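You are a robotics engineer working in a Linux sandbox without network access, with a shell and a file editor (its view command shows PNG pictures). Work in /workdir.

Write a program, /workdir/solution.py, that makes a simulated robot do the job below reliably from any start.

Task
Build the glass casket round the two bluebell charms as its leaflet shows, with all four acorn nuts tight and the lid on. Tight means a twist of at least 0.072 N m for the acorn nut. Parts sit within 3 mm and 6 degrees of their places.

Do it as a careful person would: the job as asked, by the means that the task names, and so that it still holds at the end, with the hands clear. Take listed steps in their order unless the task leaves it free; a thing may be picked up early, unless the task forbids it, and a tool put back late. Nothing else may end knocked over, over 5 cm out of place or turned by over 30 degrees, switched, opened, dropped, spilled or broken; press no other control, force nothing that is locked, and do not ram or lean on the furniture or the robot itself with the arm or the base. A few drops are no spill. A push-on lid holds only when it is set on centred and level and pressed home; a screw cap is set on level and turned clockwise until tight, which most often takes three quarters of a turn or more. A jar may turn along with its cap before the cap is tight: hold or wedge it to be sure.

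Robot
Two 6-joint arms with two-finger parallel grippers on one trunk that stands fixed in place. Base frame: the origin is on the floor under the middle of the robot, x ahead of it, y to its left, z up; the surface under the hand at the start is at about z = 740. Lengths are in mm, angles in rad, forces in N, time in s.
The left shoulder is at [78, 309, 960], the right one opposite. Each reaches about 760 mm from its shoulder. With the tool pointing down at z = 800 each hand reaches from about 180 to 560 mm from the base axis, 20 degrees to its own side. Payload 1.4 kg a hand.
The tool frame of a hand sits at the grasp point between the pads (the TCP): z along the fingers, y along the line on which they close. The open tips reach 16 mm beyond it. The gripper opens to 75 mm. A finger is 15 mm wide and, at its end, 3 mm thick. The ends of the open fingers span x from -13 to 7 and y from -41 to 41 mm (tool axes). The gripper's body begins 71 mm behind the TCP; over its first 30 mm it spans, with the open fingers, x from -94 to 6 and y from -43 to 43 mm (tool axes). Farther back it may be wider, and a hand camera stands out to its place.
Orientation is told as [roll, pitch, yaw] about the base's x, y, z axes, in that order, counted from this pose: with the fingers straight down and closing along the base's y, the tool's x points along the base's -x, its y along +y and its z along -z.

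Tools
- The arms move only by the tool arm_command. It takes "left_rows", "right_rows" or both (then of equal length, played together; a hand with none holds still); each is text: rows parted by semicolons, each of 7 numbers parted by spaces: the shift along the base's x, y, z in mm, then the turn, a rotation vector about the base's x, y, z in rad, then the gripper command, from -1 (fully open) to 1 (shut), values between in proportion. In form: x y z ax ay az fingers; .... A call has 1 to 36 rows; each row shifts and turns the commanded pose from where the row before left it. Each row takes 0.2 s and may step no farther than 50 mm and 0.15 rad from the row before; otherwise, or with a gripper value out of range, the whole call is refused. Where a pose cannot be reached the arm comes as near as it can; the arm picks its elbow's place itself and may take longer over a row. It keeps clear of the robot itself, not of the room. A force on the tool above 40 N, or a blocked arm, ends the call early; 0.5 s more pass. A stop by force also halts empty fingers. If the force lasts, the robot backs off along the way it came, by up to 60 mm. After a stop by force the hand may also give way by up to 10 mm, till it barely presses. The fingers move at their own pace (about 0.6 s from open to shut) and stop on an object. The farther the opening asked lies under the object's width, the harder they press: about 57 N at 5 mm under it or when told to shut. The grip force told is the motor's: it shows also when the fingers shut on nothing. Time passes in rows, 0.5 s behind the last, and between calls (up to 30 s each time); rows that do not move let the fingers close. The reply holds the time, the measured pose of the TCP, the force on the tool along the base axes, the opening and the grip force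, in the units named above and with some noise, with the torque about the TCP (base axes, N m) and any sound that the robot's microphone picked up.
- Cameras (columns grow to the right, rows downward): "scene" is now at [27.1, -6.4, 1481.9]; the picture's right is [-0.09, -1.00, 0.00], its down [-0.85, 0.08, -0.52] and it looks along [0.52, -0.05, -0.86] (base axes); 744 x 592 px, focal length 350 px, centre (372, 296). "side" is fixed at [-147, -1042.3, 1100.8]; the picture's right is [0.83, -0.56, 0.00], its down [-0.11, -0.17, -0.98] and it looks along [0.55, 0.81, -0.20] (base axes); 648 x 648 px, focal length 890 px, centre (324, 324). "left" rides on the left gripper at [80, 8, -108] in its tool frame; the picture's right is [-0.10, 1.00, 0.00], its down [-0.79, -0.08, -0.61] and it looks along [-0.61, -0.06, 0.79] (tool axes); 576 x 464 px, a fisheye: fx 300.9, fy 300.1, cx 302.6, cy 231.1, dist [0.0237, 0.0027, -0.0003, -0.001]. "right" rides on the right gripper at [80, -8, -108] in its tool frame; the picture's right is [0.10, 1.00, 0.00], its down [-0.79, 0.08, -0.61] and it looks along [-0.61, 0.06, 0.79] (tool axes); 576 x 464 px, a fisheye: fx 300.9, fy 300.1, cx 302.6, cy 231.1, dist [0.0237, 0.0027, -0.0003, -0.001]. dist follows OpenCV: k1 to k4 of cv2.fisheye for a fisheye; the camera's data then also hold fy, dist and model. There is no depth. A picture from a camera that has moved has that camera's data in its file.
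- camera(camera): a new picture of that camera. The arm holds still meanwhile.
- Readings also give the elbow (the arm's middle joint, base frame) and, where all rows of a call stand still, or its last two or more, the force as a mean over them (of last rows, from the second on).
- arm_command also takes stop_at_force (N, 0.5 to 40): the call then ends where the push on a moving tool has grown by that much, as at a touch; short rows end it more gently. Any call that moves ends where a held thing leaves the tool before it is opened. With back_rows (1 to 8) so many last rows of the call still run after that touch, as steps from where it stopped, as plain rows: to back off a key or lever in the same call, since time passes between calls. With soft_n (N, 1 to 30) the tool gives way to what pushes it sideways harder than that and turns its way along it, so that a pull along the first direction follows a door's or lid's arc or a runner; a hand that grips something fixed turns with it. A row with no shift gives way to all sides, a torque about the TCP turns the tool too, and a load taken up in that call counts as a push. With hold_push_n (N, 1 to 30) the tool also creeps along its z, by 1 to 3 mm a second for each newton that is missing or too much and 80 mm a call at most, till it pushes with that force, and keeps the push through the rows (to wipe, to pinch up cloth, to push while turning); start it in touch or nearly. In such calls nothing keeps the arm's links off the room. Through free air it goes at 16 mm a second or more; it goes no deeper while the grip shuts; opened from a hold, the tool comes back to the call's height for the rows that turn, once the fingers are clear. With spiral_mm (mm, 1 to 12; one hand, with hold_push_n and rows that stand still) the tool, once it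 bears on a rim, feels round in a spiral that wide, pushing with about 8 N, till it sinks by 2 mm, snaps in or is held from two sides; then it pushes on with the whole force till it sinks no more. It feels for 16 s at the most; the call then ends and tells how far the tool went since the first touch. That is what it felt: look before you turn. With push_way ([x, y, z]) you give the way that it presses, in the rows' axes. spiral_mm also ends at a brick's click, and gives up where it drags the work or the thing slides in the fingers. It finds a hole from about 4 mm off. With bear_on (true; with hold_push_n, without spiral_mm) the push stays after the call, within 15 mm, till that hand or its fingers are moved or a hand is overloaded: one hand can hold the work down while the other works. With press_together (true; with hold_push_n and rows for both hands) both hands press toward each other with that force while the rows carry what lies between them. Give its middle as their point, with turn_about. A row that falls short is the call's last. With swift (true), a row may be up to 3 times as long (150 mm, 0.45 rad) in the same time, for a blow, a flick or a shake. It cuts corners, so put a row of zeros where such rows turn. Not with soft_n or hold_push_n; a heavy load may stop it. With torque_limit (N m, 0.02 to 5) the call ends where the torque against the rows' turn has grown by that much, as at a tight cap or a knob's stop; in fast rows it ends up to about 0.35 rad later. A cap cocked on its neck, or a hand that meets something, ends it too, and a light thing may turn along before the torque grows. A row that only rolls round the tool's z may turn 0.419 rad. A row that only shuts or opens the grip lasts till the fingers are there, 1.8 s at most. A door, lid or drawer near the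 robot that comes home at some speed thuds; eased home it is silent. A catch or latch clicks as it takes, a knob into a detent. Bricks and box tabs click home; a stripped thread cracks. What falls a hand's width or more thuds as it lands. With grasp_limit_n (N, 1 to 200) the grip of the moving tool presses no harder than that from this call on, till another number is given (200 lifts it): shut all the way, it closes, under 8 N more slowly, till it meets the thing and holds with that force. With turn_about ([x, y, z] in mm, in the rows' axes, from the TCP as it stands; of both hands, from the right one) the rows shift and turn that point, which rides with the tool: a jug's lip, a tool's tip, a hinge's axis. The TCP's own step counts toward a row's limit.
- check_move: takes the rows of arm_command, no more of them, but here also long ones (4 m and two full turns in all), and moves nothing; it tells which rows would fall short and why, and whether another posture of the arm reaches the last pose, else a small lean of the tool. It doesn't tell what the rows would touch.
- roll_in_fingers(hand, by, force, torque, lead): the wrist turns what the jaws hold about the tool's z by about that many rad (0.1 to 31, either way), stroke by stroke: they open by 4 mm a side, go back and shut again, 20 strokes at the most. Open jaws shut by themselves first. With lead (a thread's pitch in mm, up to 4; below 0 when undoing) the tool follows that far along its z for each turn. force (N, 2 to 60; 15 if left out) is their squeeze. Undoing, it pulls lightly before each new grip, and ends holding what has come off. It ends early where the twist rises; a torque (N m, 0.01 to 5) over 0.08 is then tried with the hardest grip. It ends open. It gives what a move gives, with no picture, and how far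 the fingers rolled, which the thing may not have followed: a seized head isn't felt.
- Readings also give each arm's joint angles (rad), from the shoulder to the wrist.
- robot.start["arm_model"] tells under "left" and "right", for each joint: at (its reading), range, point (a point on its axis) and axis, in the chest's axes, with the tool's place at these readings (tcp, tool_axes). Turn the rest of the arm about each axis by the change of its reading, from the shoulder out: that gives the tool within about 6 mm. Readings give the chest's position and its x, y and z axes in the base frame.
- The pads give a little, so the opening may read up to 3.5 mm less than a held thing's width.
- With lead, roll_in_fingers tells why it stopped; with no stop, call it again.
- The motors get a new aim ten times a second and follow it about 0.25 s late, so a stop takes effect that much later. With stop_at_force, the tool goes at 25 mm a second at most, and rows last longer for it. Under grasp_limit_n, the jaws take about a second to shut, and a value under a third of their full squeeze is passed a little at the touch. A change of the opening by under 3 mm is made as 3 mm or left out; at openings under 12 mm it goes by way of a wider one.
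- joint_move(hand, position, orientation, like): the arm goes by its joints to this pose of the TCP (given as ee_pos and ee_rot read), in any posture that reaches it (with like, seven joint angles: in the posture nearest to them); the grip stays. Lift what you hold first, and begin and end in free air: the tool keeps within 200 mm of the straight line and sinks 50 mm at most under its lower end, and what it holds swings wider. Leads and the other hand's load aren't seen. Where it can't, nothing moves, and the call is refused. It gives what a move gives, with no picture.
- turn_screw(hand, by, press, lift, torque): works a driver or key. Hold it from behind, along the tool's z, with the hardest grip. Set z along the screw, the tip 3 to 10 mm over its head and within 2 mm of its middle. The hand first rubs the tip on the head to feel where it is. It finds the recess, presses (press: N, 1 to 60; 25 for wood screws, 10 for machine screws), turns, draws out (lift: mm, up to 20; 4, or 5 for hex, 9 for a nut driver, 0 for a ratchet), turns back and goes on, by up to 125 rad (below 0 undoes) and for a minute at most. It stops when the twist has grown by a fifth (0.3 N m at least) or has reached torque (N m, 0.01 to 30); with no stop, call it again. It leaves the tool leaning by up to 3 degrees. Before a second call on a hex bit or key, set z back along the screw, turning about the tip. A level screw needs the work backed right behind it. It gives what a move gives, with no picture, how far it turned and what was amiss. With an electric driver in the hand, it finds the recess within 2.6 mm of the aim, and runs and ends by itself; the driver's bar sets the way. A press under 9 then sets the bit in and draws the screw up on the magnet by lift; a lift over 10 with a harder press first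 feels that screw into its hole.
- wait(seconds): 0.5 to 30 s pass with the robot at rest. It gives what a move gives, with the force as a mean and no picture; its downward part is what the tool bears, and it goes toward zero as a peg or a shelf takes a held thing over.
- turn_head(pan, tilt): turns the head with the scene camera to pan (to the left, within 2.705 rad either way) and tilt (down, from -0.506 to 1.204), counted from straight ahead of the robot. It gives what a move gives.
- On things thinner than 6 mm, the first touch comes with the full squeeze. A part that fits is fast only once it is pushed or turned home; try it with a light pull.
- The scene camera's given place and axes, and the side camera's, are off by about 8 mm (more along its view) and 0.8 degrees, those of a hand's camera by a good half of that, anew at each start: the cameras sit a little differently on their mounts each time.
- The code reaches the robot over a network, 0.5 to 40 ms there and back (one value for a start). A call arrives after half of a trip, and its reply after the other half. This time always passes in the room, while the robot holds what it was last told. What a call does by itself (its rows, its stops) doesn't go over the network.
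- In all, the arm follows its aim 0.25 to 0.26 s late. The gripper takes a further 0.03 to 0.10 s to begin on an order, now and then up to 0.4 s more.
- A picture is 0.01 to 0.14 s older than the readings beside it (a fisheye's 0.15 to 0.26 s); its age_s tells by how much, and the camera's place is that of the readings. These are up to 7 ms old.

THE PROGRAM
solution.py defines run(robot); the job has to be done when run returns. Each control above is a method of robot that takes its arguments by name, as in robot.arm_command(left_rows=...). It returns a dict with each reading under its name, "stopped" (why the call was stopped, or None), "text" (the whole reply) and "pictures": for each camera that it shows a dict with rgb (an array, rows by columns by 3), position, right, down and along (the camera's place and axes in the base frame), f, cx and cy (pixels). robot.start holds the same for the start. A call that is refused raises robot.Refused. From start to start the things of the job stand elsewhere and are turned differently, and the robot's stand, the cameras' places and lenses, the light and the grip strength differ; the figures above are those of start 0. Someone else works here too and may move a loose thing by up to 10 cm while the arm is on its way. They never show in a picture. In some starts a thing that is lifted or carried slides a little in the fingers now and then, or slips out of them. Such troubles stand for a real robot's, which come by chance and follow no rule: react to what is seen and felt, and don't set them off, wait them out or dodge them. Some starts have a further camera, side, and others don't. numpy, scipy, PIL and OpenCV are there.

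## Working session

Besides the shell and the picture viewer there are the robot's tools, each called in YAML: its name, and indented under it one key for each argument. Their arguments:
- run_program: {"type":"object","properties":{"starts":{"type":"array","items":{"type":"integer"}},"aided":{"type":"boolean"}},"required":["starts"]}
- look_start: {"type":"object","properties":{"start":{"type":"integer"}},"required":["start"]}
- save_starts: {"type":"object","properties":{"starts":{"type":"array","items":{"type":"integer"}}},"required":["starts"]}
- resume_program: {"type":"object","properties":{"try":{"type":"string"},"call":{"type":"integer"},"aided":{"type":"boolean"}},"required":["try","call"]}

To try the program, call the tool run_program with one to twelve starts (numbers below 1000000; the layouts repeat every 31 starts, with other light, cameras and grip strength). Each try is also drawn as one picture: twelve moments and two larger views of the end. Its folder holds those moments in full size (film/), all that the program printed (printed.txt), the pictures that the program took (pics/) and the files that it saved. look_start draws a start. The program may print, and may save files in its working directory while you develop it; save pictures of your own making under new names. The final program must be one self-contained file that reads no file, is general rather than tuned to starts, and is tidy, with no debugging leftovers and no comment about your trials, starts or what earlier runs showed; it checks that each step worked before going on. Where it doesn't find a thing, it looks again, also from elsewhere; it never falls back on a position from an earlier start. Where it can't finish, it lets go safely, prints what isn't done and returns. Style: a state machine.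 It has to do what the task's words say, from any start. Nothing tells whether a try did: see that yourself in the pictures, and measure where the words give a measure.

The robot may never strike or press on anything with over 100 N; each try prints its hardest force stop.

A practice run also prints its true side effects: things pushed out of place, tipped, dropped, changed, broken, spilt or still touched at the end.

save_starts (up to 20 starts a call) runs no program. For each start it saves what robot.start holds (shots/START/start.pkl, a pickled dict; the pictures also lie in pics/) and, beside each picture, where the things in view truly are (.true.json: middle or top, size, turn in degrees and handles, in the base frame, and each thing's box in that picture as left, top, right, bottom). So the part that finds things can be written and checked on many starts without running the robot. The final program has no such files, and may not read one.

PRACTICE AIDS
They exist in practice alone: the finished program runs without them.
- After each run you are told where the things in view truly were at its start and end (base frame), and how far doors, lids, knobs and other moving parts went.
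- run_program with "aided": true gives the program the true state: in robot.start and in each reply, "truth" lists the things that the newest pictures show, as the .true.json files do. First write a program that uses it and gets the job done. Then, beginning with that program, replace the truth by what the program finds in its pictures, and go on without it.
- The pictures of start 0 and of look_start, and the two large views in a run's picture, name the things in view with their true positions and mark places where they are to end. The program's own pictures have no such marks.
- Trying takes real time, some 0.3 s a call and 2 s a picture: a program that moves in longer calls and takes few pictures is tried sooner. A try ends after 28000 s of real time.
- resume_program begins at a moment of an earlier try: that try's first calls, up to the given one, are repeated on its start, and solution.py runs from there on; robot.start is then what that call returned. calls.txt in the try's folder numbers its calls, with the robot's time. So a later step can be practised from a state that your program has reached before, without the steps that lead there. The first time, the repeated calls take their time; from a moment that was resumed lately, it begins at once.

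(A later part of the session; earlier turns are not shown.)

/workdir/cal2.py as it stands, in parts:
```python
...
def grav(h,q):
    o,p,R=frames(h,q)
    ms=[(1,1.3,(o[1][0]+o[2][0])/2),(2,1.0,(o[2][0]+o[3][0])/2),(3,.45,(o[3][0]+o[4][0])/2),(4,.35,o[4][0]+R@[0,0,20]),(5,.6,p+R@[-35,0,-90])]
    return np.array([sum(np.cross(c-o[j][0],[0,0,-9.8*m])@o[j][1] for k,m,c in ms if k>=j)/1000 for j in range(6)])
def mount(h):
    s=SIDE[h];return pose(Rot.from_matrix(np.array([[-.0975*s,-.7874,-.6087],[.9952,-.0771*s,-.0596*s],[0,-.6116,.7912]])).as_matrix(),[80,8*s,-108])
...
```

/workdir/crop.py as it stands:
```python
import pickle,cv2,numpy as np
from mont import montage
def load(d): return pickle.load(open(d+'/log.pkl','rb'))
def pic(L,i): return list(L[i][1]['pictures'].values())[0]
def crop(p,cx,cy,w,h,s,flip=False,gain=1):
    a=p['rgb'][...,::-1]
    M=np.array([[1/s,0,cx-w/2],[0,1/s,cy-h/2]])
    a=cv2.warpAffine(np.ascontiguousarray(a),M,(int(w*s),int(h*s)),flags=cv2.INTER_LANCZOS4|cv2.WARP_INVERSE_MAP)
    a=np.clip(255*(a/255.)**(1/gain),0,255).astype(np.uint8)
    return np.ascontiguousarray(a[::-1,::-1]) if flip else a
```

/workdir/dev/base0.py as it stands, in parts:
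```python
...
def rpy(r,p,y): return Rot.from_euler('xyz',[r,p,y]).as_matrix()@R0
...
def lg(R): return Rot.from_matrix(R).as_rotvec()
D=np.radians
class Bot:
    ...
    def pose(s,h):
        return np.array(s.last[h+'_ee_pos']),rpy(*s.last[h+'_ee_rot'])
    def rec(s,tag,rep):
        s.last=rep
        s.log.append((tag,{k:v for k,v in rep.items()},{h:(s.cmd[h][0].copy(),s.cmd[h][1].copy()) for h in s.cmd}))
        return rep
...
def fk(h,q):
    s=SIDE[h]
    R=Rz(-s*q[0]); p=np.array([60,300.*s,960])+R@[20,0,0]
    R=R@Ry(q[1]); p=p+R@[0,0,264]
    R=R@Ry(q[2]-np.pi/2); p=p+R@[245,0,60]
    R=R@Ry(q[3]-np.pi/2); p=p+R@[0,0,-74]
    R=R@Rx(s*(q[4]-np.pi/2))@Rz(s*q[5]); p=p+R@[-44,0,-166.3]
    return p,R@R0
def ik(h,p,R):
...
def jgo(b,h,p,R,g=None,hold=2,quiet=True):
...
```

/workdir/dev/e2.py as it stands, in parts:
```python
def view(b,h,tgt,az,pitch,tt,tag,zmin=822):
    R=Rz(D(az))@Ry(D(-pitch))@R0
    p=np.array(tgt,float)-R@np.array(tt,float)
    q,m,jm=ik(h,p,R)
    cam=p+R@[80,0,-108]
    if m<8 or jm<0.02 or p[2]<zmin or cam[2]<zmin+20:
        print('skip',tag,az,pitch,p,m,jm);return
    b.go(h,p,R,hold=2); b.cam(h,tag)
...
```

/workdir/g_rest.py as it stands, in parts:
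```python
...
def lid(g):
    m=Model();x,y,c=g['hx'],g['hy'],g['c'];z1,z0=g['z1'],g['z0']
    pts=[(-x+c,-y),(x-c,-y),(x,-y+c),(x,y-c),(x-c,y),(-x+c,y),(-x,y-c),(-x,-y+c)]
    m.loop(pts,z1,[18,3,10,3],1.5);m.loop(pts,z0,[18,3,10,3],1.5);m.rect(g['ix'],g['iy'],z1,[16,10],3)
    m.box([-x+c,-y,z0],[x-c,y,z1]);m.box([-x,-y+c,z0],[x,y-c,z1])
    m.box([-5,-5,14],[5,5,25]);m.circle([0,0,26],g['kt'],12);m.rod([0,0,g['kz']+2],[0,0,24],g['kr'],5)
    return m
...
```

```bash
cd /workdir && cat > dev/e6.py <<'E'
def run(robot):
    b=Bot(robot);h='left';P=np.array([400,80,900.]);R=rpy(0,0,.4)
    jgo(b,'right',np.array([250,-450,980.]),rpy(0,0,D(-30)))
    jgo(b,h,P,R)
    def step(tag,d,n=1,hold=0,**kw):
        rows=['%f %f %f 0 0 0 -1'%tuple(d)]*n+['0 0 0 0 0 0 -1']*hold
        b.cmd[h]=(b.cmd[h][0]+n*np.array(d),R);r=b.rec('go',robot.arm_command(left_rows=';'.join(rows),**kw))
        p,Rm=b.pose(h);print(tag,r['time'],p-b.cmd[h][0],np.degrees(lg(Rm@R.T)),np.degrees(ik(h,*b.cmd[h])[0]-ik(h,p,Rm)[0]),r[h+'_force'])
    for k in range(6): step('hold',[0,0,0])
    for k in range(3): step('hold10',[0,0,0],10)
    for k in range(20): step('tiny',[0,0,-.5])
    for k in range(6): step('slow',[0,0,-.5],10)
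    for k in range(8): step('up',[0,0,10],2);step('down',[0,0,-4],5)
    for k in range(4): step('up',[0,0,10],2);step('downS',[0,0,-4],5,stop_at_force=15)
    for k in range(20): step('lat',[.27,.42,0])
    for k in range(5):
        r=robot.joint_move(hand=h,position=list(P+[0,0,20]),orientation=[0,0,.4]);r=robot.joint_move(hand=h,position=list(P),orientation=[0,0,.4]);b.cmd[h]=(P,R);step('jm',[0,0,0])
E
cat dev/base0.py dev/e6.py > solution.py
```

```text
(no output)
```

run_program:
  starts: [8]
  aided: true

```text
start 8: the program ran to its end; ended at 105 s after 96 calls; force stops 0; side effects: none; picture: runs/010_start8/film.png
truly, at the start (base frame, mm): casket base middle [528.0, 63.0, 773.0], turned -81.0 degrees; velvet cushion middle [405.0, 63.0, 746.0], turned 11.0 degrees; bluebell charm middle [640.0, -301.0, 754.0], turned -139.0 degrees; bluebell charm middle [350.0, -378.0, 746.0], turned -158.0 degrees; long pane middle [524.0, 243.0, 771.0], turned -86.0 degrees; short pane middle [476.0, 239.0, 771.0], turned -86.0 degrees; long pane middle [429.0, 236.0, 771.0], turned -86.0 degrees; short pane middle [381.0, 232.0, 771.0], turned -86.0 degrees; casket rim middle [585.0, -155.0, 759.0], turned -90.0 degrees; casket lid middle [459.0, -144.0, 753.0], turned 77.0 degrees; acorn nut middle [617.0, -33.0, 747.0], turned -16.0 degrees; acorn nut middle [344.0, -255.0, 747.0], turned 51.0 degrees; acorn nut middle [345.0, -317.0, 747.0], turned -167.0 degrees; acorn nut middle [707.0, -235.0, 747.0], turned 177.0 degrees; acorn board middle [510.0, -295.0, 744.0], turned -90.0 degrees; fluted bead middle [460.0, -395.0, 752.0], turned 0.0 degrees
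truly, at the end (base frame, mm): casket base middle [528.0, 63.0, 773.0], turned -81.0 degrees; velvet cushion middle [405.0, 63.0, 746.0], turned 11.0 degrees; bluebell charm middle [640.0, -301.0, 754.0], turned -139.0 degrees; bluebell charm middle [350.0, -378.0, 746.0], turned -158.0 degrees; long pane middle [524.0, 243.0, 771.0], turned -86.0 degrees; short pane middle [476.0, 239.0, 771.0], turned -86.0 degrees; long pane middle [429.0, 236.0, 771.0], turned -86.0 degrees; short pane middle [381.0, 232.0, 771.0], turned -86.0 degrees; casket rim middle [585.0, -155.0, 759.0], turned -90.0 degrees; casket lid middle [459.0, -144.0, 753.0], turned 77.0 degrees; acorn nut middle [617.0, -33.0, 747.0], turned -16.0 degrees; acorn nut middle [344.0, -255.0, 747.0], turned 51.0 degrees; acorn nut middle [345.0, -317.0, 747.0], turned -167.0 degrees; acorn nut middle [707.0, -235.0, 747.0], turned 177.0 degrees; pane board middle [453.0, 238.0, 750.0], turned -86.0 degrees; faceted bead middle [460.0, -445.0, 758.0], turned 0.0 degrees
-1.0, 1.1, 0.6]
lat 79.8 [-1.14 -0.84  2.9 ] [-0.15  0.06  0.  ] [-0.11  0.33  0.11 -0.42  0.16 -0.11] [-0.9, 0.1, -0.2]
lat 80.5 [-0.91 -0.56  2.6 ] [-0.16 -0.07  0.  ] [-0.08  0.41 -0.08 -0.2   0.11 -0.08] [-0.1, -0.7, -0.8]
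lat 81.3 [-1.28 -0.88  2.5 ] [-0.15  0.06  0.  ] [-0.12  0.33  0.02 -0.33  0.16 -0.12] [-0.9, -0.7, 0.7]
lat 82.0 [-1.65 -1.    1.3 ] [-0.07  0.16  0.  ] [-0.17  0.19 -0.05 -0.25  0.13 -0.17] [-1.9, 0.1, 0.7]
lat 82.8 [-1.52 -0.72  0.8 ] [ 0.04  0.2  -0.  ] [-0.16  0.08  0.02 -0.3   0.06 -0.16] [-2.3, 1.3, -0.5]
lat 83.5 [-1.49 -1.34  0.6 ] [ 0.04  0.2  -0.  ] [-0.23 -0.    0.11 -0.31  0.06 -0.23] [-1.9, 0.1, -1.0]
lat 84.2 [-1.76 -1.86  0.6 ] [ 0.04  0.2  -0.  ] [-0.3  -0.    0.11 -0.31  0.06 -0.3 ] [0.1, 0.9, -0.4]
lat 85.0 [-0.73 -1.38  1.  ] [-0.15  0.06  0.  ] [-0.15  0.07  0.09 -0.15  0.16 -0.15] [0.3, 0.7, 0.6]
lat 85.7 [-1.3 -1.8  1. ] [-0.04  0.11  0.  ] [-0.26  0.06  0.12 -0.25  0.09 -0.26] [-2.0, 0.5, 0.7]
lat 86.5 [-1.17 -1.42  1.5 ] [-0.04  0.11  0.  ] [-0.2   0.1   0.16 -0.33  0.09 -0.2 ] [2.4, -1.1, -0.1]
lat 87.2 [-1.24 -1.74  1.2 ] [-0.04  0.11  0.  ] [-0.25  0.07  0.15 -0.29  0.09 -0.25] [-0.5, -0.3, 0.0]
lat 88.0 [-1.01 -1.16  1.1 ] [-0.04  0.11  0.  ] [-0.16  0.07  0.11 -0.26  0.09 -0.16] [-1.1, 0.4, 0.0]
lat 88.7 [-1.18 -1.58  1.1 ] [-0.04  0.11  0.  ] [-0.22  0.06  0.13 -0.27  0.09 -0.22] [-1.1, -0.6, -0.1]
lat 89.5 [-0.25 -1.    0.5 ] [-0.15  0.06  0.  ] [-0.07 -0.02  0.12 -0.09  0.16 -0.07] [-5.3, 1.0, 0.1]
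lat 90.2 [-1.02 -1.32  0.8 ] [-0.04  0.11  0.  ] [-0.18  0.04  0.1  -0.21  0.09 -0.18] [-0.5, -0.3, 0.2]
lat 90.9 [-1.29 -1.74  0.9 ] [-0.04  0.11  0.  ] [-0.25  0.06  0.09 -0.22  0.09 -0.25] [-1.1, -0.3, 0.7]
lat 91.7 [-1.56 -2.16  0.9 ] [-0.04  0.11  0.  ] [-0.32  0.07  0.07 -0.21  0.09 -0.32] [-1.5, 0.6, -0.3]
lat 92.4 [-1.43 -1.48  0.7 ] [-0.04  0.11  0.  ] [-0.23  0.11 -0.03 -0.15  0.09 -0.23] [-0.5, -0.2, 0.8]
lat 93.2 [-1.7 -1.8  0.7] [-0.04  0.11  0.  ] [-0.28  0.13 -0.07 -0.13  0.09 -0.28] [-1.1, 1.7, -0.4]
jm 95.6 [-0.4  1.3 -0.5] [ 0.05  0.33 -0.  ] [ 0.17 -0.11  0.02 -0.22  0.11  0.17] [0.6, -1.2, -1.0]
jm 97.9 [0.  0.6 0.9] [-0.09  0.21 -0.11] [ 0.13 -0.08  0.29 -0.36  0.18  0.25] [1.0, -0.5, 0.8]
jm 100.2 [-0.6  0.5  0. ] [-0.01  0.31 -0.11] [ 0.07 -0.12  0.14 -0.29  0.15  0.19] [0.8, -0.5, 0.1]
jm 102.5 [-0.6  0.3  0.6] [ 0.02  0.26 -0.11] [ 0.03 -0.08  0.23 -0.38  0.11  0.15] [0.2, 0.2, 0.0]
jm 104.8 [-0.2  0.3  0.7] [ 0.04  0.2  -0.06] [ 0.04 -0.12  0.33 -0.4   0.06  0.1 ] [0.8, -0.1, 1.4]
```

```bash
cd /workdir && head -64 runs/010_start8/printed.txt
```

```text
hold 6.9 [-1.6  1.1  1.1] [-0.17  0.11 -0.11] [ 0.1   0.47 -0.55  0.06  0.21  0.22] [-0.9, 0.6, -0.5]
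hold 7.6 [-1.5  1.1  1.1] [-0.17  0.11 -0.11] [ 0.11  0.45 -0.52  0.05  0.21  0.22] [-0.9, 0.9, -0.5]
hold 8.4 [-1.5  1.1  1.1] [-0.17  0.11 -0.11] [ 0.11  0.45 -0.52  0.05  0.21  0.22] [-1.2, 0.4, -1.1]
hold 9.1 [-1.5  1.1  1.1] [-0.17  0.11 -0.11] [ 0.11  0.45 -0.52  0.05  0.21  0.22] [-1.1, 0.5, 0.2]
hold 9.8 [-1.5  1.1  1.1] [-0.17  0.11 -0.11] [ 0.11  0.45 -0.52  0.05  0.21  0.22] [-1.6, 0.8, -0.8]
hold 10.6 [-1.5  1.   1.1] [-0.17  0.11 -0.11] [ 0.1   0.44 -0.5   0.04  0.21  0.21] [-1.4, 0.3, -0.6]
hold10 13.1 [-1.4  1.   1.1] [-0.17  0.11 -0.11] [ 0.1   0.42 -0.46  0.03  0.21  0.22] [-1.7, 0.6, -0.1]
hold10 15.7 [-1.4  1.   1.1] [-0.17  0.11 -0.11] [ 0.1   0.42 -0.46  0.03  0.21  0.22] [-1.5, 1.0, 0.0]
hold10 18.2 [-1.3  1.   1.1] [-0.17  0.11 -0.11] [ 0.11  0.4  -0.43  0.01  0.21  0.22] [-0.7, 0.1, -1.2]
tiny 19.0 [-1.3  0.9  1.6] [-0.17  0.11 -0.11] [ 0.1   0.4  -0.32 -0.1   0.21  0.21] [0.0, 1.8, -0.7]
tiny 19.7 [-1.3  0.9  1.1] [-0.11  0.26 -0.11] [ 0.1   0.21 -0.15 -0.25  0.22  0.22] [-1.7, 0.7, -0.4]
tiny 20.4 [-1.3  0.9  1.6] [-0.11  0.26 -0.11] [ 0.1   0.23 -0.06 -0.35  0.22  0.22] [-0.8, 1.4, -0.8]
tiny 21.2 [-1.1  0.9  2. ] [-0.17  0.11 -0.11] [ 0.11  0.37 -0.18 -0.21  0.21  0.22] [0.2, -0.2, 0.0]
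tiny 21.9 [-0.5  0.5  2.4] [-0.17  0.11 -0.11] [ 0.1   0.2   0.19 -0.41  0.21  0.21] [-0.4, -0.1, 1.9]
tiny 22.7 [-0.7  0.6  3.1] [-0.17  0.11 -0.11] [ 0.1   0.28  0.22 -0.52  0.21  0.21] [-0.8, 0.5, 0.6]
tiny 23.4 [-0.2  0.9  3.5] [-0.17  0.11 -0.06] [ 0.17  0.22  0.4  -0.65  0.21  0.23] [-0.3, -0.4, 0.6]
tiny 24.2 [-0.3  0.9  4. ] [-0.17  0.11 -0.06] [ 0.16  0.26  0.45 -0.74  0.21  0.22] [-0.7, 0.1, 0.8]
tiny 24.9 [-0.1  1.8  3.3] [-0.19  0.17  0.06] [ 0.31  0.28  0.25 -0.59  0.25  0.25] [-5.0, 1.0, -0.8]
tiny 25.6 [-0.2  0.6  2.7] [-0.26  0.02  0.  ] [ 0.15  0.31  0.09 -0.29  0.23  0.15] [2.6, -0.7, 1.2]
tiny 26.4 [-0.6  1.   1.5] [-0.11  0.26  0.  ] [ 0.17  0.1   0.12 -0.41  0.22  0.17] [-0.7, 0.3, 0.4]
tiny 27.1 [-0.4  0.7  2.1] [-0.11  0.26  0.  ] [ 0.14  0.04  0.36 -0.58  0.22  0.14] [-0.4, 0.1, 0.6]
tiny 27.9 [-0.4  0.8  2.5] [-0.11  0.26  0.  ] [ 0.15  0.07  0.41 -0.66  0.22  0.15] [-0.1, 0.9, 0.2]
tiny 28.6 [0.2 0.3 2.7] [-0.12  0.14  0.  ] [ 0.11  0.01  0.57 -0.64  0.17  0.11] [-0.3, 0.1, -0.2]
tiny 29.4 [ 0.1 -0.3  3.2] [-0.2   0.04 -0.11] [ 0.04  0.1   0.55 -0.59  0.2   0.15] [1.0, -1.1, 0.8]
tiny 30.1 [0.  0.3 2.6] [-0.25  0.14  0.  ] [ 0.15  0.11  0.38 -0.5   0.29  0.15] [0.3, -0.3, -0.2]
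tiny 30.9 [-0.1  0.4  3.1] [-0.19  0.17  0.  ] [ 0.14  0.11  0.48 -0.65  0.25  0.14] [0.0, 1.1, -0.1]
tiny 31.6 [-0.1  0.4  3.5] [-0.19  0.17  0.  ] [ 0.14  0.13  0.55 -0.74  0.25  0.14] [0.2, 0.2, 0.1]
tiny 32.4 [-0.8 -0.6  2.1] [-0.19  0.17 -0.11] [-0.03  0.1   0.28 -0.43  0.25  0.08] [1.1, -0.2, 1.3]
tiny 33.1 [-0.3  0.1  2.5] [-0.19  0.17 -0.11] [ 0.08  0.09  0.39 -0.53  0.25  0.2 ] [-0.7, 0.4, -0.3]
slow 35.6 [-0.2  0.3  3. ] [-0.2   0.04  0.  ] [ 0.1   0.26  0.24 -0.44  0.2   0.1 ] [0.6, -0.4, 0.1]
slow 38.2 [-0.4 -0.2  4.2] [-0.31 -0.01 -0.11] [ 0.05  0.38  0.32 -0.55  0.27  0.16] [0.3, 0.9, 1.0]
slow 40.7 [1.  0.8 3.5] [-0.26  0.02  0.11] [ 0.25  0.17  0.52 -0.58  0.23  0.14] [-2.1, 0.0, 0.8]
slow 43.3 [ 1.1 -0.3  3.4] [-0.2   0.04  0.  ] [ 0.11 -0.03  0.82 -0.73  0.2   0.11] [1.3, 0.0, 0.9]
slow 45.8 [-0.3  0.4  2.5] [-0.25  0.14  0.  ] [ 0.14  0.23  0.16 -0.4   0.29  0.14] [0.5, 0.3, 1.1]
slow 48.4 [0.  0.2 3.3] [-0.2   0.04  0.  ] [ 0.1   0.27  0.3  -0.51  0.2   0.1 ] [0.2, 0.2, 0.6]
up 49.3 [-0.1 -0.4 -4.5] [ 0.07  0.28 -0.11] [-0.03 -0.54 -0.18  0.45  0.07  0.08] [4.7, -3.0, 0.1]
down 50.8 [ 0.  -0.5  3.8] [-0.16 -0.07 -0.11] [-0.02  0.28  0.41 -0.56  0.11  0.09] [-0.7, 0.9, 1.8]
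up 51.9 [-1.   0.1 -3.7] [ 0.16  0.5  -0.12] [-0.02 -0.5  -0.09  0.08  0.09  0.09] [-4.0, 2.9, -0.1]
down 53.4 [ 0.2 -1.   3.8] [-0.26 -0.11 -0.11] [-0.04  0.28  0.43 -0.48  0.18  0.07] [-1.4, 0.7, -0.1]
up 54.4 [ 0.6  1.3 -3.9] [0.11 0.48 0.06] [ 0.24 -0.65  0.1   0.07  0.13  0.19] [-2.9, 1.0, -2.6]
down 55.9 [ 0.4 -0.8  3.7] [-0.21 -0.09 -0.11] [-0.02  0.21  0.52 -0.55  0.14  0.09] [0.8, -0.8, 0.4]
up 56.9 [-0.9 -0.  -4.6] [ 0.11  0.48 -0.12] [-0.01 -0.54 -0.25  0.31  0.13  0.1 ] [-1.4, 0.9, -1.2]
down 58.4 [ 0.9 -0.5  2.8] [-0.16 -0.07  0.  ] [ 0.04  0.06  0.56 -0.48  0.11  0.04] [3.7, -2.3, 0.6]
up 59.3 [-0.6 -0.2 -5.1] [ 0.11  0.48 -0.12] [-0.02 -0.65 -0.18  0.35  0.13  0.1 ] [-0.8, 0.7, -0.1]
down 60.9 [ 0.  -1.5  3.4] [-0.26 -0.11 -0.11] [-0.11  0.24  0.4  -0.41  0.18  0.  ] [0.8, -0.7, 0.8]
up 61.8 [-1.2  0.9 -5.7] [ 0.17  0.63 -0.  ] [ 0.09 -0.58 -0.46  0.4   0.15  0.09] [-2.1, 1.7, -1.3]
down 63.4 [ 0.7 -0.5  3.8] [-0.26 -0.11  0.  ] [ 0.05  0.24  0.48 -0.5   0.18  0.05] [-0.9, 0.0, 0.0]
up 64.3 [-0.6 -0.3 -5. ] [ 0.11  0.48 -0.12] [-0.03 -0.65 -0.14  0.32  0.13  0.09] [0.0, -0.2, -1.2]
down 65.9 [ 0.1 -0.8  4. ] [-0.21 -0.09 -0.11] [-0.04  0.29  0.46 -0.56  0.14  0.08] [-0.4, 0.4, 1.3]
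up 66.8 [-1.6 -0.1 -4.4] [ 0.17  0.63 -0.12] [-0.06 -0.56 -0.19  0.11  0.15  0.05] [-1.2, 0.7, -1.0]
down 68.3 [-0.4 -0.5  2.9] [-0.16 -0.07  0.  ] [-0.04  0.33  0.13 -0.32  0.11 -0.04] [0.4, -0.5, 0.7]
up 69.3 [ 0.1 -0.3 -4. ] [ 0.1   0.35 -0.06] [-0.   -0.62  0.06  0.21  0.08  0.06] [-0.8, 0.1, -0.9]
downS 70.8 [ 1.4 -0.7  3.8] [-0.16 -0.07  0.  ] [ 0.05 -0.01  0.91 -0.76  0.11  0.05] [-1.1, 0.2, -0.1]
up 71.8 [-0.6 -0.3 -4.7] [ 0.17  0.63 -0.12] [-0.02 -0.8   0.16  0.01  0.15  0.09] [-0.8, 0.2, -1.6]
downS 73.3 [-1.  -1.3  2. ] [-0.15  0.06 -0.11] [-0.16  0.18  0.15 -0.31  0.16 -0.05] [1.9, -1.2, 1.6]
up 74.3 [-0.6  0.8 -5.8] [ 0.16  0.5  -0.  ] [ 0.09 -0.6  -0.42  0.5   0.09  0.09] [0.9, -0.9, -1.8]
downS 75.8 [0.2 0.1 2.7] [-0.21 -0.09  0.  ] [ 0.08  0.3   0.12 -0.25  0.14  0.08] [-2.5, 1.1, 0.4]
up 76.8 [-1.7  0.1 -5.3] [ 0.11  0.48 -0.12] [-0.05 -0.39 -0.65  0.57  0.13  0.06] [0.3, -0.1, -0.3]
downS 78.3 [-0.6 -0.4  4.1] [-0.16 -0.07 -0.11] [-0.05  0.44  0.23 -0.53  0.11  0.06] [-0.6, 0.0, 0.6]
lat 79.0 [-0.77 -0.42  3.2 ] [-0.15  0.06  0.  ] [-0.04  0.31  0.2  -0.5   0.16 -0.04] [-1.0, 1.1, 0.6]
lat 79.8 [-1.14 -0.84  2.9 ] [-0.15  0.06  0.  ] [-0.11  0.33  0.11 -0.42  0.16 -0.11] [-0.9, 0.1, -0.2]
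lat 80.5 [-0.91 -0.56  2.6 ] [-0.16 -0.07  0.  ] [-0.08  0.41 -0.08 -0.2   0.11 -0.08] [-0.1, -0.7, -0.8]
lat 81.3 [-1.28 -0.88  2.5 ] [-0.15  0.06  0.  ] [-0.12  0.33  0.02 -0.33  0.16 -0.12] [-0.9, -0.7, 0.7]
lat 82.0 [-1.65 -1.    1.3 ] [-0.07  0.16  0.  ] [-0.17  0.19 -0.05 -0.25  0.13 -0.17] [-1.9, 0.1, 0.7]
```

```bash
mkdir -p /workdir/src && cd /workdir
cat > src/a_geometry.py <<'E'
"""Builds the glass casket: cushion, charms, panes, rim, acorn nuts, lid.

Lengths are in mm, angles in rad. A pose is a 4 x 4 matrix in the base frame.
"""
import itertools

import cv2
import numpy as np

TABLE = 740.0
DEG = np.pi / 180
DOWN = np.diag([-1.0, 1.0, -1.0])
UP = np.array([0.0, 0.0, 1.0])
norm = np.linalg.norm


class Trouble(Exception):
    """A step did not work out; the state machine decides what to try next."""


# ---------------------------------------------------------------- poses

def rot(v):
    return cv2.Rodrigues(np.array(v, float))[0]


def log(R):
    return cv2.Rodrigues(np.array(R, float))[0].ravel()


def rx(a):
    c, s = np.cos(a), np.sin(a)
    return np.array([[1, 0, 0], [0, c, -s], [0, s, c]])


def ry(a):
    c, s = np.cos(a), np.sin(a)
    return np.array([[c, 0, s], [0, 1, 0], [-s, 0, c]])


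def rz(a):
    c, s = np.cos(a), np.sin(a)
    return np.array([[c, -s, 0], [s, c, 0], [0, 0, 1]])


def pose(R=None, p=(0, 0, 0)):
    T = np.eye(4)
    T[:3, 3] = p
    if R is not None:
        T[:3, :3] = R
    return T


def inv(T):
    return pose(T[:3, :3].T, -T[:3, :3].T @ T[:3, 3])


def apply(T, P):
    return np.asarray(P, float) @ T[:3, :3].T + T[:3, 3]


def shift(x=0.0, y=0.0, z=0.0):
    return pose(None, (x, y, z))


def flat(x, y, z, yaw):
    return pose(rz(yaw), (x, y, z))


def twist(v):
    return pose(rot(v[3:]), v[:3])


def untwist(T):
    return np.r_[T[:3, 3], log(T[:3, :3])]


def heading(T):
    return np.arctan2(T[1, 0] - T[0, 1], T[0, 0] + T[1, 1])


def slant(T):
    return np.arccos(np.clip(T[2, 2], -1, 1))


def wrap(a, period=2 * np.pi):
    return (a + period / 2) % period - period / 2


def unit(v):
    return np.asarray(v, float) / (norm(v) + 1e-12)


def blend(A, B, u):
    turn = log(B[:3, :3] @ A[:3, :3].T)
    return pose(rot(turn * u) @ A[:3, :3], A[:3, 3] + (B[:3, 3] - A[:3, 3]) * u)


def hand_pose(p, yaw, tilt=0.0, lean=0.0):
    """Tool pose; tilt swings the fingers away from the camera, lean to the side."""
    return pose(rz(yaw) @ ry(-tilt) @ rx(lean) @ DOWN, p)


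# ---------------------------------------------------------------- arm kinematics

JOINT_LOW = np.array([-2.583, -1.535, 0.035, -1.535, 0.035, -2.059])
JOINT_HIGH = np.array([3.019, 2.059, 3.054, 1.535, 3.106, 2.059])
UPPER_ARM, FOREARM, WRIST = 264.0, np.array([245.0, 0, 60]), 74.0
WRIST_TO_TCP = np.array([-44.0, 0, -166.3])
LINK_MASS = np.array([0, 1.3, 1.0, 0.45, 0.35, 0.6])


def shoulder(side):
    return np.array([60.0, 300.0 * side, 960.0])


def chain(side, q):
    """The tool pose, and a point on and the direction of each joint's axis."""
    points, axes = np.zeros((6, 3)), np.zeros((6, 3))
    R, points[0], axes[0] = rz(-side * q[0]), shoulder(side), -side * UP
    points[1], axes[1:4] = points[0] + 20 * R[:, 0], R[:, 1]
    R = R @ ry(q[1])
    points[2] = points[1] + UPPER_ARM * R[:, 2]
    R = R @ ry(q[2] - np.pi / 2)
    points[3] = points[2] + R @ FOREARM
    R = R @ ry(q[3] - np.pi / 2)
    points[4:], axes[4] = points[3] - WRIST * R[:, 2], side * R[:, 0]
    R = R @ rx(side * (q[4] - np.pi / 2)) @ rz(side * q[5])
    axes[5] = side * R[:, 2]
    return pose(R @ DOWN, points[5] + R @ WRIST_TO_TCP), points, axes


def forward(side, q):
    return chain(side, q)[0]


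def inverse(side, T):
    """Joint angles for a tool pose, and the reach that the arm has to spare there."""
    w = apply(T, WRIST_TO_TCP) - shoulder(side)
    azimuth = np.arctan2(w[1], w[0])
    M = rz(-azimuth) @ T[:3, :3] @ DOWN
    pitch, roll = np.arctan2(M[0, 2], M[2, 2]), np.arcsin(np.clip(-M[1, 2], -1, 1))
    N = (ry(pitch) @ rx(roll)).T @ M
    x, z = np.hypot(w[0], w[1]) - 20 + WRIST * np.sin(pitch), w[2] + WRIST * np.cos(pitch)
    a, b, d = UPPER_ARM, norm(FOREARM), np.hypot(x, z)
    bend = np.arccos(np.clip((d * d - a * a - b * b) / (2 * a * b), -1, 1))
    lift = np.arctan2(x, z) - np.arctan2(b * np.sin(bend), a + b * np.cos(bend))
    elbow = bend + np.arctan2(FOREARM[2], FOREARM[0])
    return np.array([-side * azimuth, lift, elbow, pitch - lift - elbow + np.pi,
                     side * roll + np.pi / 2, side * np.arctan2(N[1, 0], N[0, 0])]), a + b - d


def gravity_torques(side, q):
    T, points, axes = chain(side, q)
    centres = (points + np.vstack([points[1:], apply(T, (-35, 0, -90))])) / 2
    centres[5] = apply(T, (-35, 0, -90))
    mass = np.cumsum(LINK_MASS[::-1])[::-1, None]
    moment = np.cumsum((centres * LINK_MASS[:, None])[::-1], 0)[::-1] - mass * points
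    return 9.8e-3 * (moment[:, 0] * axes[:, 1] - moment[:, 1] * axes[:, 0])
E
cat > src/b_vision.py <<'E'


# ---------------------------------------------------------------- pictures

class View:
    """A picture with its lens. `given` is the camera pose as told, `pose` the calibrated one."""

    def __init__(self, picture):
        self.rgb = picture["rgb"]
        self.focal = np.array([picture["f"], picture.get("fy", picture["f"])])
        self.centre = np.array([picture["cx"], picture["cy"]])
        self.dist = picture.get("dist")
        axes = np.array([picture["right"], picture["down"], picture["along"]], float).T
        self.given = pose(rot(log(axes)), picture["position"])
        self.pose = self.given
        self.size = np.array(self.rgb.shape[1::-1])
        self.image = cv2.GaussianBlur(self.rgb.astype(np.float32), (0, 0), 0.6)
        self.hidden = np.zeros(self.rgb.shape[:2], np.uint8)

    def _stretch(self, angle):
        t, k = np.minimum(angle * angle, 2.5), self.dist
        return 1 + t * (k[0] + t * (k[1] + t * (k[2] + t * k[3])))

    def project(self, P):
        """Pixels of points that are given in the camera's frame."""
        if self.dist is None:
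            scale = 1 / np.maximum(P[..., 2], 1e-3)
        else:
            r = np.maximum(np.hypot(P[..., 0], P[..., 1]), 1e-9)
            angle = np.arctan2(r, P[..., 2])
            scale = angle * self._stretch(angle) / r
        return self.centre + self.focal * P[..., :2] * scale[..., None]

    def pixel(self, P):
        return self.project(apply(inv(self.pose), P))

    def ray(self, uv):
        xy = (np.asarray(uv, float) - self.centre) / self.focal
        r = np.maximum(norm(xy, axis=-1, keepdims=True), 1e-9)
        angle = np.arctan(r) if self.dist is None else r
        if self.dist is not None:
            for _ in range(8):
                angle = r / self._stretch(angle)
        return np.concatenate([xy / r * np.sin(angle), np.cos(angle)], -1)

    def on_level(self, uv, z):
        d = self.ray(uv) @ self.pose[:3, :3].T
        return self.pose[:3, 3] + d * (z - self.pose[2, 3]) / d[..., 2:]

    def sample(self, uv, image=None):
        image = self.image if image is None else image
        grid = uv.reshape(-1, uv.shape[-2], 2).astype(np.float32)
        out = cv2.remap(image, grid, None, cv2.INTER_LINEAR, borderMode=cv2.BORDER_REPLICATE)
        return out.reshape(uv.shape[:-1] + image.shape[2:])

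    def shows(self, uv):
        inside = ((uv > 3) & (uv < self.size - 4)).all(-1)
        at = np.clip(np.round(uv), 0, self.size - 1).astype(int)
        return inside & (self.hidden[at[..., 1], at[..., 0]] == 0)

    def hide(self, P, margin=3):
        """Marks the outline of a convex body (corners in the camera's frame) as not to be used."""
        corners = P[cv2.convexHull(self.project(P).astype(np.float32), returnPoints=False).ravel()]
        steps = np.linspace(0, 1, 6)[:-1, None]
        edge = corners[:, None] * (1 - steps) + np.roll(corners, -1, 0)[:, None] * steps
        outline = np.round(self.project(edge.reshape(-1, 3))).astype(np.int32)
        cv2.fillPoly(self.hidden, [outline], 1)
        cv2.polylines(self.hidden, [outline], True, 1, 2 * margin + 1)


# ---------------------------------------------------------------- edge models

def box_corners(low, high):
    return np.array(list(itertools.product(*zip(low, high))), float)


class Shape:
    """The edges of a thing as sample points, with boxes that may hide them."""

    def __init__(self):
        self.points, self.tangents = np.zeros((0, 3)), np.zeros((0, 3))
        self.rods, self.boxes = [], []

    def _add(self, points, tangents):
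        self.points = np.vstack([self.points, points])
        self.tangents = np.vstack([self.tangents, tangents])

    def line(self, a, b, count, trim=1.0):
        a, b = np.array(a, float), np.array(b, float)
        length, along = norm(b - a), unit(b - a)
        at = np.linspace(trim, length - trim, count) if count > 1 else np.array([length / 2])
        self._add(a + at[:, None] * along, np.tile(along, (count, 1)))

    def loop(self, corners, z, counts, trim=1.0):
        for i, a in enumerate(corners):
            self.line([*a, z], [*corners[(i + 1) % len(corners)], z], counts[i % len(counts)], trim)

    def rectangle(self, x, y, z, counts):
        self.loop([(-x, -y), (x, -y), (x, y), (-x, y)], z, counts, 3)

    def circle(self, centre, radius, count):
        a = np.arange(count) * 2 * np.pi / count
        self._add(np.array(centre) + radius * np.c_[np.cos(a), np.sin(a), 0 * a],
                  np.c_[-np.sin(a), np.cos(a), 0 * a])

    def rod(self, a, b, radius, count):
        self.rods.append((np.array(a, float), np.array(b, float), radius, count))

    def box(self, a, b):
        self.boxes.append((np.minimum(a, b), np.maximum(a, b)))

    def edges(self, eye):
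        """Points and tangents of the edges that an eye at that place sees."""
        points, tangents = [self.points], [self.tangents]
        for a, b, radius, count in self.rods:
            along = unit(b - a)
            toward = eye - a - along * ((eye - a) @ along)
            sine = radius / norm(toward)
            aside = np.cross(along, unit(toward)) * np.sqrt(max(1 - sine * sine, 0))
            for s in (1, -1):
                points.append(np.linspace(a, b, count) + radius * (s * aside + unit(toward) * sine))
                tangents.append(np.tile(along, (count, 1)))
        points, tangents = np.vstack(points), np.vstack(tangents)
        if not self.boxes:
            return points, tangents
        low, high = np.array(self.boxes).transpose(1, 0, 2)
        d = (eye - points)[:, None] + 1e-7
        a, b = (low + 0.12 - points[:, None]) / d, (high - 0.12 - points[:, None]) / d
        enter, leave = np.minimum(a, b).max(2), np.maximum(a, b).min(2)
        seen = ~((leave > np.maximum(enter, 0)) & (enter < 1)).any(1)
        return points[seen], tangents[seen]


def edge_pixels(view, shape, T):
    """Usable edge points of a shape at camera-frame pose T, with pixel, tangent and normal."""
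    points, tangents = shape.edges(inv(T)[:3, 3])
    uv = view.project(apply(T, points))
    along = view.project(apply(T, points + 0.2 * tangents)) - uv
    length = norm(along, axis=1)
    keep = view.shows(uv) & (length * norm(T[:3, 3]) > 12)
    along = along[keep] / length[keep, None]
    return points[keep], uv[keep], along, np.c_[-along[:, 1], along[:, 0]]


def nearest_edges(view, uv, along, normal, span, sigma):
    """Offset along the normal, and weight, of the likeliest colour step near each pixel."""
    offsets = np.arange(-span - 1.5, span + 1.51, 0.5)
    grid = uv[:, None] + offsets[None, :, None] * normal[:, None]
    profile = sum(view.sample(grid + s * along[:, None]) for s in (-1, 0, 1)) / 3
    step = norm(profile[:, 2:] - profile[:, :-2], axis=2)
    mid, offsets = step[:, 1:-1], offsets[2:-2]
    peak = (mid >= step[:, :-2]) & (mid > step[:, 2:])
    merit = peak * mid / (mid + 15) * np.exp(-0.5 * (offsets / sigma) ** 2)
    i, j = np.arange(len(uv)), merit.argmax(1)
    a, b, c = step[i, j], step[i, j + 1], step[i, j + 2]
    found = (merit[i, j] > 0) & (b > 4)
    return found * (offsets[j] + 0.25 * (a - c) / np.minimum(a - 2 * b + c, -1e-6)), found * b / (b + 15)


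class Fit:
    """A shape's pose in the camera frame, how well it fits, and how sure it is (own axes)."""

    def __init__(self, T, score=0.0, count=0, information=None):
        self.T, self.score, self.count, self.information = T, score, count, information


def refine(view, shape, T, spread=(20, 20, 20, 0.15, 0.15, 0.15), span=8):
    """Moves a shape from T until its edges lie on those of the picture."""
    start, prior = T, np.diag(1 / np.square(spread))
    steps = np.diag([0.01] * 3 + [1e-4] * 3)
    nudges = [twist(step) for step in steps]
    for reach, sigma in ((8, 6), (6, 4), (4, 3), (3, 2), (2, 1.5), (2, 1), (2, 0.99)):
        if reach > span:
            continue
        points, uv, along, normal = edge_pixels(view, shape, T)
        if len(points) < 12:
            return Fit(T)
        offset, strength = nearest_edges(view, uv, along, normal, reach, sigma)
        target = uv + offset[:, None] * normal
        for _ in range(2):
            miss = [((view.project(apply(A, points)) - target) * normal).sum(1)
                    for A in [T] + [T @ nudge for nudge in nudges]]
            J = (np.array(miss[1:]) - miss[0]).T / steps.diagonal()
            weight = strength / (1 + (miss[0] / (0.4 * sigma)) ** 2) / (0.5 * sigma) ** 2
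            information = J.T @ (J * weight[:, None])
            pull = J.T @ (weight * miss[0]) + prior @ untwist(inv(start) @ T)
            T = T @ twist(-np.linalg.solve(information + prior, pull))
    return Fit(T, (strength * np.exp(-0.5 * (offset / 0.6) ** 2)).mean(), len(points), information)


def edge_maps(view):
    """Edge strength of the picture for eight directions of the normal."""
    if not hasattr(view, "maps"):
        gx, gy = (cv2.Sobel(view.image, cv2.CV_32F, *d, scale=1 / 8) for d in ((1, 0), (0, 1)))
        across = [norm(gx * np.float32(np.cos(a)) + gy * np.float32(np.sin(a)), axis=2)
                  for a in np.arange(8) * np.pi / 8]
        clean = [np.maximum(across[i] - across[i - 4], 0) * (view.hidden == 0) for i in range(8)]
        view.maps = [cv2.GaussianBlur(c / (c + 8), (0, 0), 1.2) for c in clean]
    return view.maps


def slide(view, shape, guesses, span):
    """Slides each guessed pose over the picture to where it fits best; best ones first."""
    maps, found = [np.pad(m, span) for m in edge_maps(view)], []
    for T in guesses:
        _, uv, _, normal = edge_pixels(view, shape, T)
        if len(uv) < 12:
            continue
        bins = np.round(np.arctan2(normal[:, 1], normal[:, 0]) * 8 / np.pi).astype(int) % 8
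        total = sum(maps[b][y:y + 2 * span + 1, x:x + 2 * span + 1]
                    for (x, y), b in zip(np.round(uv).astype(int), bins))
        move = np.array(np.unravel_index(total.argmax(), total.shape))[::-1] - span
        middle = uv.mean(0)
        turn = rot(np.cross(view.ray(middle), view.ray(middle + move)))
        found.append((total.max() / (len(uv) + 20), pose(turn) @ T))
    return [T for _, T in sorted(found, key=lambda f: -f[0])]


def search(view, shape, T, span, turns=(-0.08, -0.04, 0, 0.04, 0.08), scales=(0.95, 1, 1.05), **options):
    """Fits a shape that lies within `span` pixels of camera-frame pose T."""
    guesses = [pose(None, T[:3, 3] * (scale - 1)) @ T @ pose(rz(turn)) for turn in turns for scale in scales]
    fits = [refine(view, shape, guess, **options) for guess in slide(view, shape, guesses, span)[:3]]
    return max(fits, key=lambda fit: fit.score, default=Fit(T))
E
cat > src/c_shapes.py <<'E'


# ---------------------------------------------------------------- the parts (origin: middle of the underside)

CORNERS = np.array([(1, 1), (-1, 1), (-1, -1), (1, -1)])
STUDS = CORNERS * (57.0, 37.0)
FLOOR, POST_TOP, STUD_TOP = 8.0, 55.0, 67.0
RIM_THICK, RIM_REST = 3.4, 17.6
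PANE_HEIGHT, PANE_PITCH = 45.5, 48.0
RECESS = 26.2


def base_shape():
    shape = Shape()
    shape.box((-65, -44.7, 0), (65, 44.7, FLOOR))
    shape.rectangle(65, 44.7, FLOOR + 0.3, (20, 14))
    o, s, d = 6, 1.9, 2.6
    section = np.array([(o, o), (-o, o), (-o, s), (-d, s), (-d, -s), (-o, -s),
                        (-o, -o), (-s, -o), (-s, -d), (s, -d), (s, -o), (o, -o)])
    for sign, stud in zip(CORNERS, STUDS):
        outline = stud + section * sign
        shape.loop(outline, POST_TOP, (5, 2, 1, 1, 1, 2, 2, 1, 1, 1, 2, 5), 1.2)
        for i in (0, 1, 2, 5, 6, 7, 10, 11):
            shape.line([*outline[i], FLOOR], [*outline[i], POST_TOP], 9, 3)
        for a, b in (((-d, -d), (o, o)), ((-o, s), (o, o)), ((s, -o), (o, o)), ((-o, -o), (-s, -s))):
            shape.box([*(stud + sign * a), FLOOR], [*(stud + sign * b), POST_TOP])
        shape.rod([*stud, POST_TOP + 2], [*stud, STUD_TOP - 2.5], 2, 4)
        shape.box([*(stud - 1.4), POST_TOP], [*(stud + 1.4), STUD_TOP])
    for sign in (1, -1):
        shape.rod((-35, sign * 30.8, 9.8), (35, sign * 30.8, 9.8), 0.85, 14)
        shape.rod((sign * 50.7, -17, 9.8), (sign * 50.7, 17, 9.8), 0.85, 8)
    return shape


def rim_shape():
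    shape = Shape()
    for z in (0, RIM_THICK):
        shape.rectangle(64, 44.05, z, (20, 14))
        shape.rectangle(51.1, 31.05, z, (16, 10))
    for sign in (1, -1):
        shape.box((-64, sign * 31.05, 0), (64, sign * 44.05, RIM_THICK))
        shape.box((sign * 51.1, -44.05, 0), (sign * 64, 44.05, RIM_THICK))
    for stud in STUDS:
        shape.circle([*stud, RIM_THICK], 2.35, 8)
    return shape


def lid_shape():
    shape, x, y, c = Shape(), 56, 36, 11
    outline = [(c - x, -y), (x - c, -y), (x, c - y), (x, y - c), (x - c, y), (c - x, y), (-x, y - c), (-x, c - y)]
    shape.loop(outline, 7.8, (18, 3, 10, 3), 1.5)
    shape.loop(outline, 4, (18, 3, 10, 3), 1.5)
    shape.rectangle(46, 26, 7.8, (16, 10))
    shape.box((c - x, -y, 4), (x - c, y, 7.7))
    shape.box((-x, c - y, 4), (x, y - c, 7.7))
    shape.box((-5, -5, 14), (5, 5, 25))
    shape.rod((0, 0, 17), (0, 0, 24), 7, 5)
    return shape


def cushion_shape():
    shape = Shape()
    shape.rectangle(49, 29, 12, (18, 10))
    shape.rectangle(49, 29, 1, (18, 10))
    shape.box((-49, -29, 1), (49, 29, 12))
    for sign in (1, -1):
        shape.circle((sign * RECESS, 0, 12), 18.2, 24)
    return shape


def add_pane(shape, half, y=0.0, z=0.0, covered=0.0):
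    top, frame = z + PANE_HEIGHT, 3.3
    for s in (1, -1):
        face = y + 1.5 * s
        shape.line((-half, face, top), (half, face, top), 12, 3)
        shape.line((-half, face, top - frame), (half, face, top - frame), 12, 4)
        for end in (half, -half, half - frame, frame - half):
            shape.line((end, face, z + covered), (end, face, top), 7, 4)
        shape.box((s * half, y - 1.5, z), (s * (half - frame), y + 1.5, top))
    shape.box((-half, y - 1.5, top - frame), (half, y + 1.5, top))


def rack_shape(halves=(34, 54, 34, 54)):
    shape = Shape()
    shape.rectangle(65, 95, FLOOR, (16, 22))
    shape.box((-65, -95, 0), (65, 95, FLOOR))
    for k, half in enumerate(halves):
        y = (k - 1.5) * PANE_PITCH
        if half:
            add_pane(shape, half, y, FLOOR, 2)
        for s in (1, -1):
            for side, z in ((2.27, 20), (7, 20), (7, FLOOR)):
                shape.line((-28.5, y + s * side, z), (28.5, y + s * side, z), 8, 2)
            shape.box((-28.5, y + s * 2.27, FLOOR), (28.5, y + s * 7, 20))
    return shape


# ---------------------------------------------------------------- the gripper (tool frame)

FINGER_INNER = np.array([(5.78, 0.19, 15.71), (-4.23, 0.2, 15.88), (-16.82, 0.22, 2.19), (-49.52, 2.44, -33.7)])
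FINGER_OUTER = np.array([(6.71, 2.53, 16.95), (6.77, 7.67, -11.6), (6.85, 15.44, -30.44),
                         (6.67, 23.58, -49.58), (3.13, 26.12, -64.26)])
CAMERA_AXES = np.array([[-0.0975, -0.7874, -0.6087], [0.9952, -0.0771, -0.0596], [0, -0.6116, 0.7912]])


def nominal_mount(side):
    mirror = np.diag([1, side, 1]) @ CAMERA_AXES @ np.diag([side, 1, 1])
    return pose(rot(log(mirror)), (80, 8 * side, -108))


def open_gripper_shape(side):
    shape = Shape()
    for s in (1, -1):
        inner, outer = ((edge + (0, 37.5, 0)) * (1, s * side, 1) for edge in (FINGER_INNER, FINGER_OUTER))
        for i, count in enumerate((4, 10) if s > 0 else (4, 10, 8)):
            shape.line(inner[i], inner[i + 1], count, 2)
        for i, count in enumerate((12, 8, 8, 4) if s > 0 else (12, 8, 8)):
            shape.line(outer[i], outer[i + 1], count, 2)
    shape.line((7.35, 10 * side, -63.8), (7.35, 26 * side, -63.8), 8, 0)
    shape.line((-0.22, -16 * side, -70.31), (-0.22, 0, -70.31), 8, 0)
    return shape


def gripper_solids(gap):
    """Convex pieces that cover the gripper as its own camera sees it."""
    tip = np.vstack([FINGER_INNER[:3], FINGER_OUTER[:2], (6.8, 0.5, -11.6), (-28, 1, -11.6)])
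    root = np.vstack([FINGER_OUTER[1:], tip[-2:], FINGER_INNER[3], (6.8, 3, -72), (-94, 3, -66), (6.8, 26, -72)])
    fingers = [(piece + (0, gap / 2, 0)) * (1, s, 1) for s in (1, -1) for piece in (tip, root)]
    return fingers + [box_corners((-60, -43, -110), (8, 43, -63))]
E
python3 - <<'E'
import pickle
exec(open('/workdir/src/a_geometry.py').read())
import os;os.chdir('/workdir')
import cal2
q=np.array([.3,.5,1.3,1.2,1.4,.6])
for h,s in(('left',1),('right',-1)):
    p,R=cal2.fk(h,q);T=forward(s,q);print(abs(T-pose(R,p)).max(),inverse(s,T),gravity_torques(s,q),cal2.grav(h,q))
exec(open('/workdir/src/b_vision.py').read());exec(open('/workdir/src/c_shapes.py').read())
print(abs(nominal_mount(-1)-cal2.mount('right')).max())
E
python3 g_rest.py 2>&1 | grep rms
```

```text
5.684341886080802e-14 (array([0.3, 0.5, 1.3, 1.2, 1.4, 0.6]), np.float64(70.7625001551645)) [-0.    8.62  4.84  0.14  0.1  -0.01] [ 0.    8.63  4.84  0.15  0.12 -0.01]
5.684341886080802e-14 (array([0.3, 0.5, 1.3, 1.2, 1.4, 0.6]), np.float64(70.7625001551645)) [ 0.    8.62  4.84  0.14  0.1  -0.01] [ 0.    8.63  4.84  0.15  0.12 -0.01]
4.3021142204224816e-16
rms 0.1372230000139032 hy=44.15(0.12) ix=51.15(0.06) iy=31.03(0.10) z0=0.68(0.06) px=57.14(0.08) py=37.13(0.12) r=2.33(0.05)
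rms 0.13340099740751998 hy=44.14(0.12) ix=51.15(0.06) iy=31.02(0.10) z0=0.68(0.06) px=57.14(0.08) py=37.11(0.12) r=2.32(0.05)
rms 0.06054982355272676 hy=35.97(0.05) c=11.03(0.07) z1=7.88(0.18) z0=7.88(0.18) ix=45.88(8.00) iy=25.81(8.00) kt=6.29(0.10) kr=6.94(0.06)
rms 0.059865064245531466 hy=35.98(0.05) c=11.03(0.08) z1=7.82(0.18) z0=7.82(0.18) ix=45.88(8.00) iy=25.81(8.00) kt=6.28(0.10) kr=6.94(0.06)
rms 0.09848483824541629 hy=28.85(0.08) z0=1.28(0.14) ax=26.05(0.11) ay=-0.34(0.09) bx=-26.35(0.09) by=-0.22(0.10) r=18.21(0.05)
rms 0.0991868460136301 hy=28.85(0.08) z0=1.28(0.14) ax=26.06(0.11) ay=-0.34(0.09) bx=-26.34(0.09) by=-0.23(0.10) r=18.21(0.05)
rms 0.19058379991506907 hx=64.42(0.07) hy=94.02(0.09) y0=0.86(0.10) t=1.33(0.03) H=53.34(0.10) f=3.31(0.04) g=2.27(0.04) w=7.84(0.04) rz=19.45(0.09) rl=28.46(8.00)
rms 0.18999793328714437 hx=64.42(0.07) hy=93.99(0.09) y0=0.84(0.10) t=1.32(0.03) H=53.32(0.10) f=3.32(0.04) g=2.28(0.04) w=7.83(0.04) rz=19.42(0.09) rl=28.90(8.04)
```

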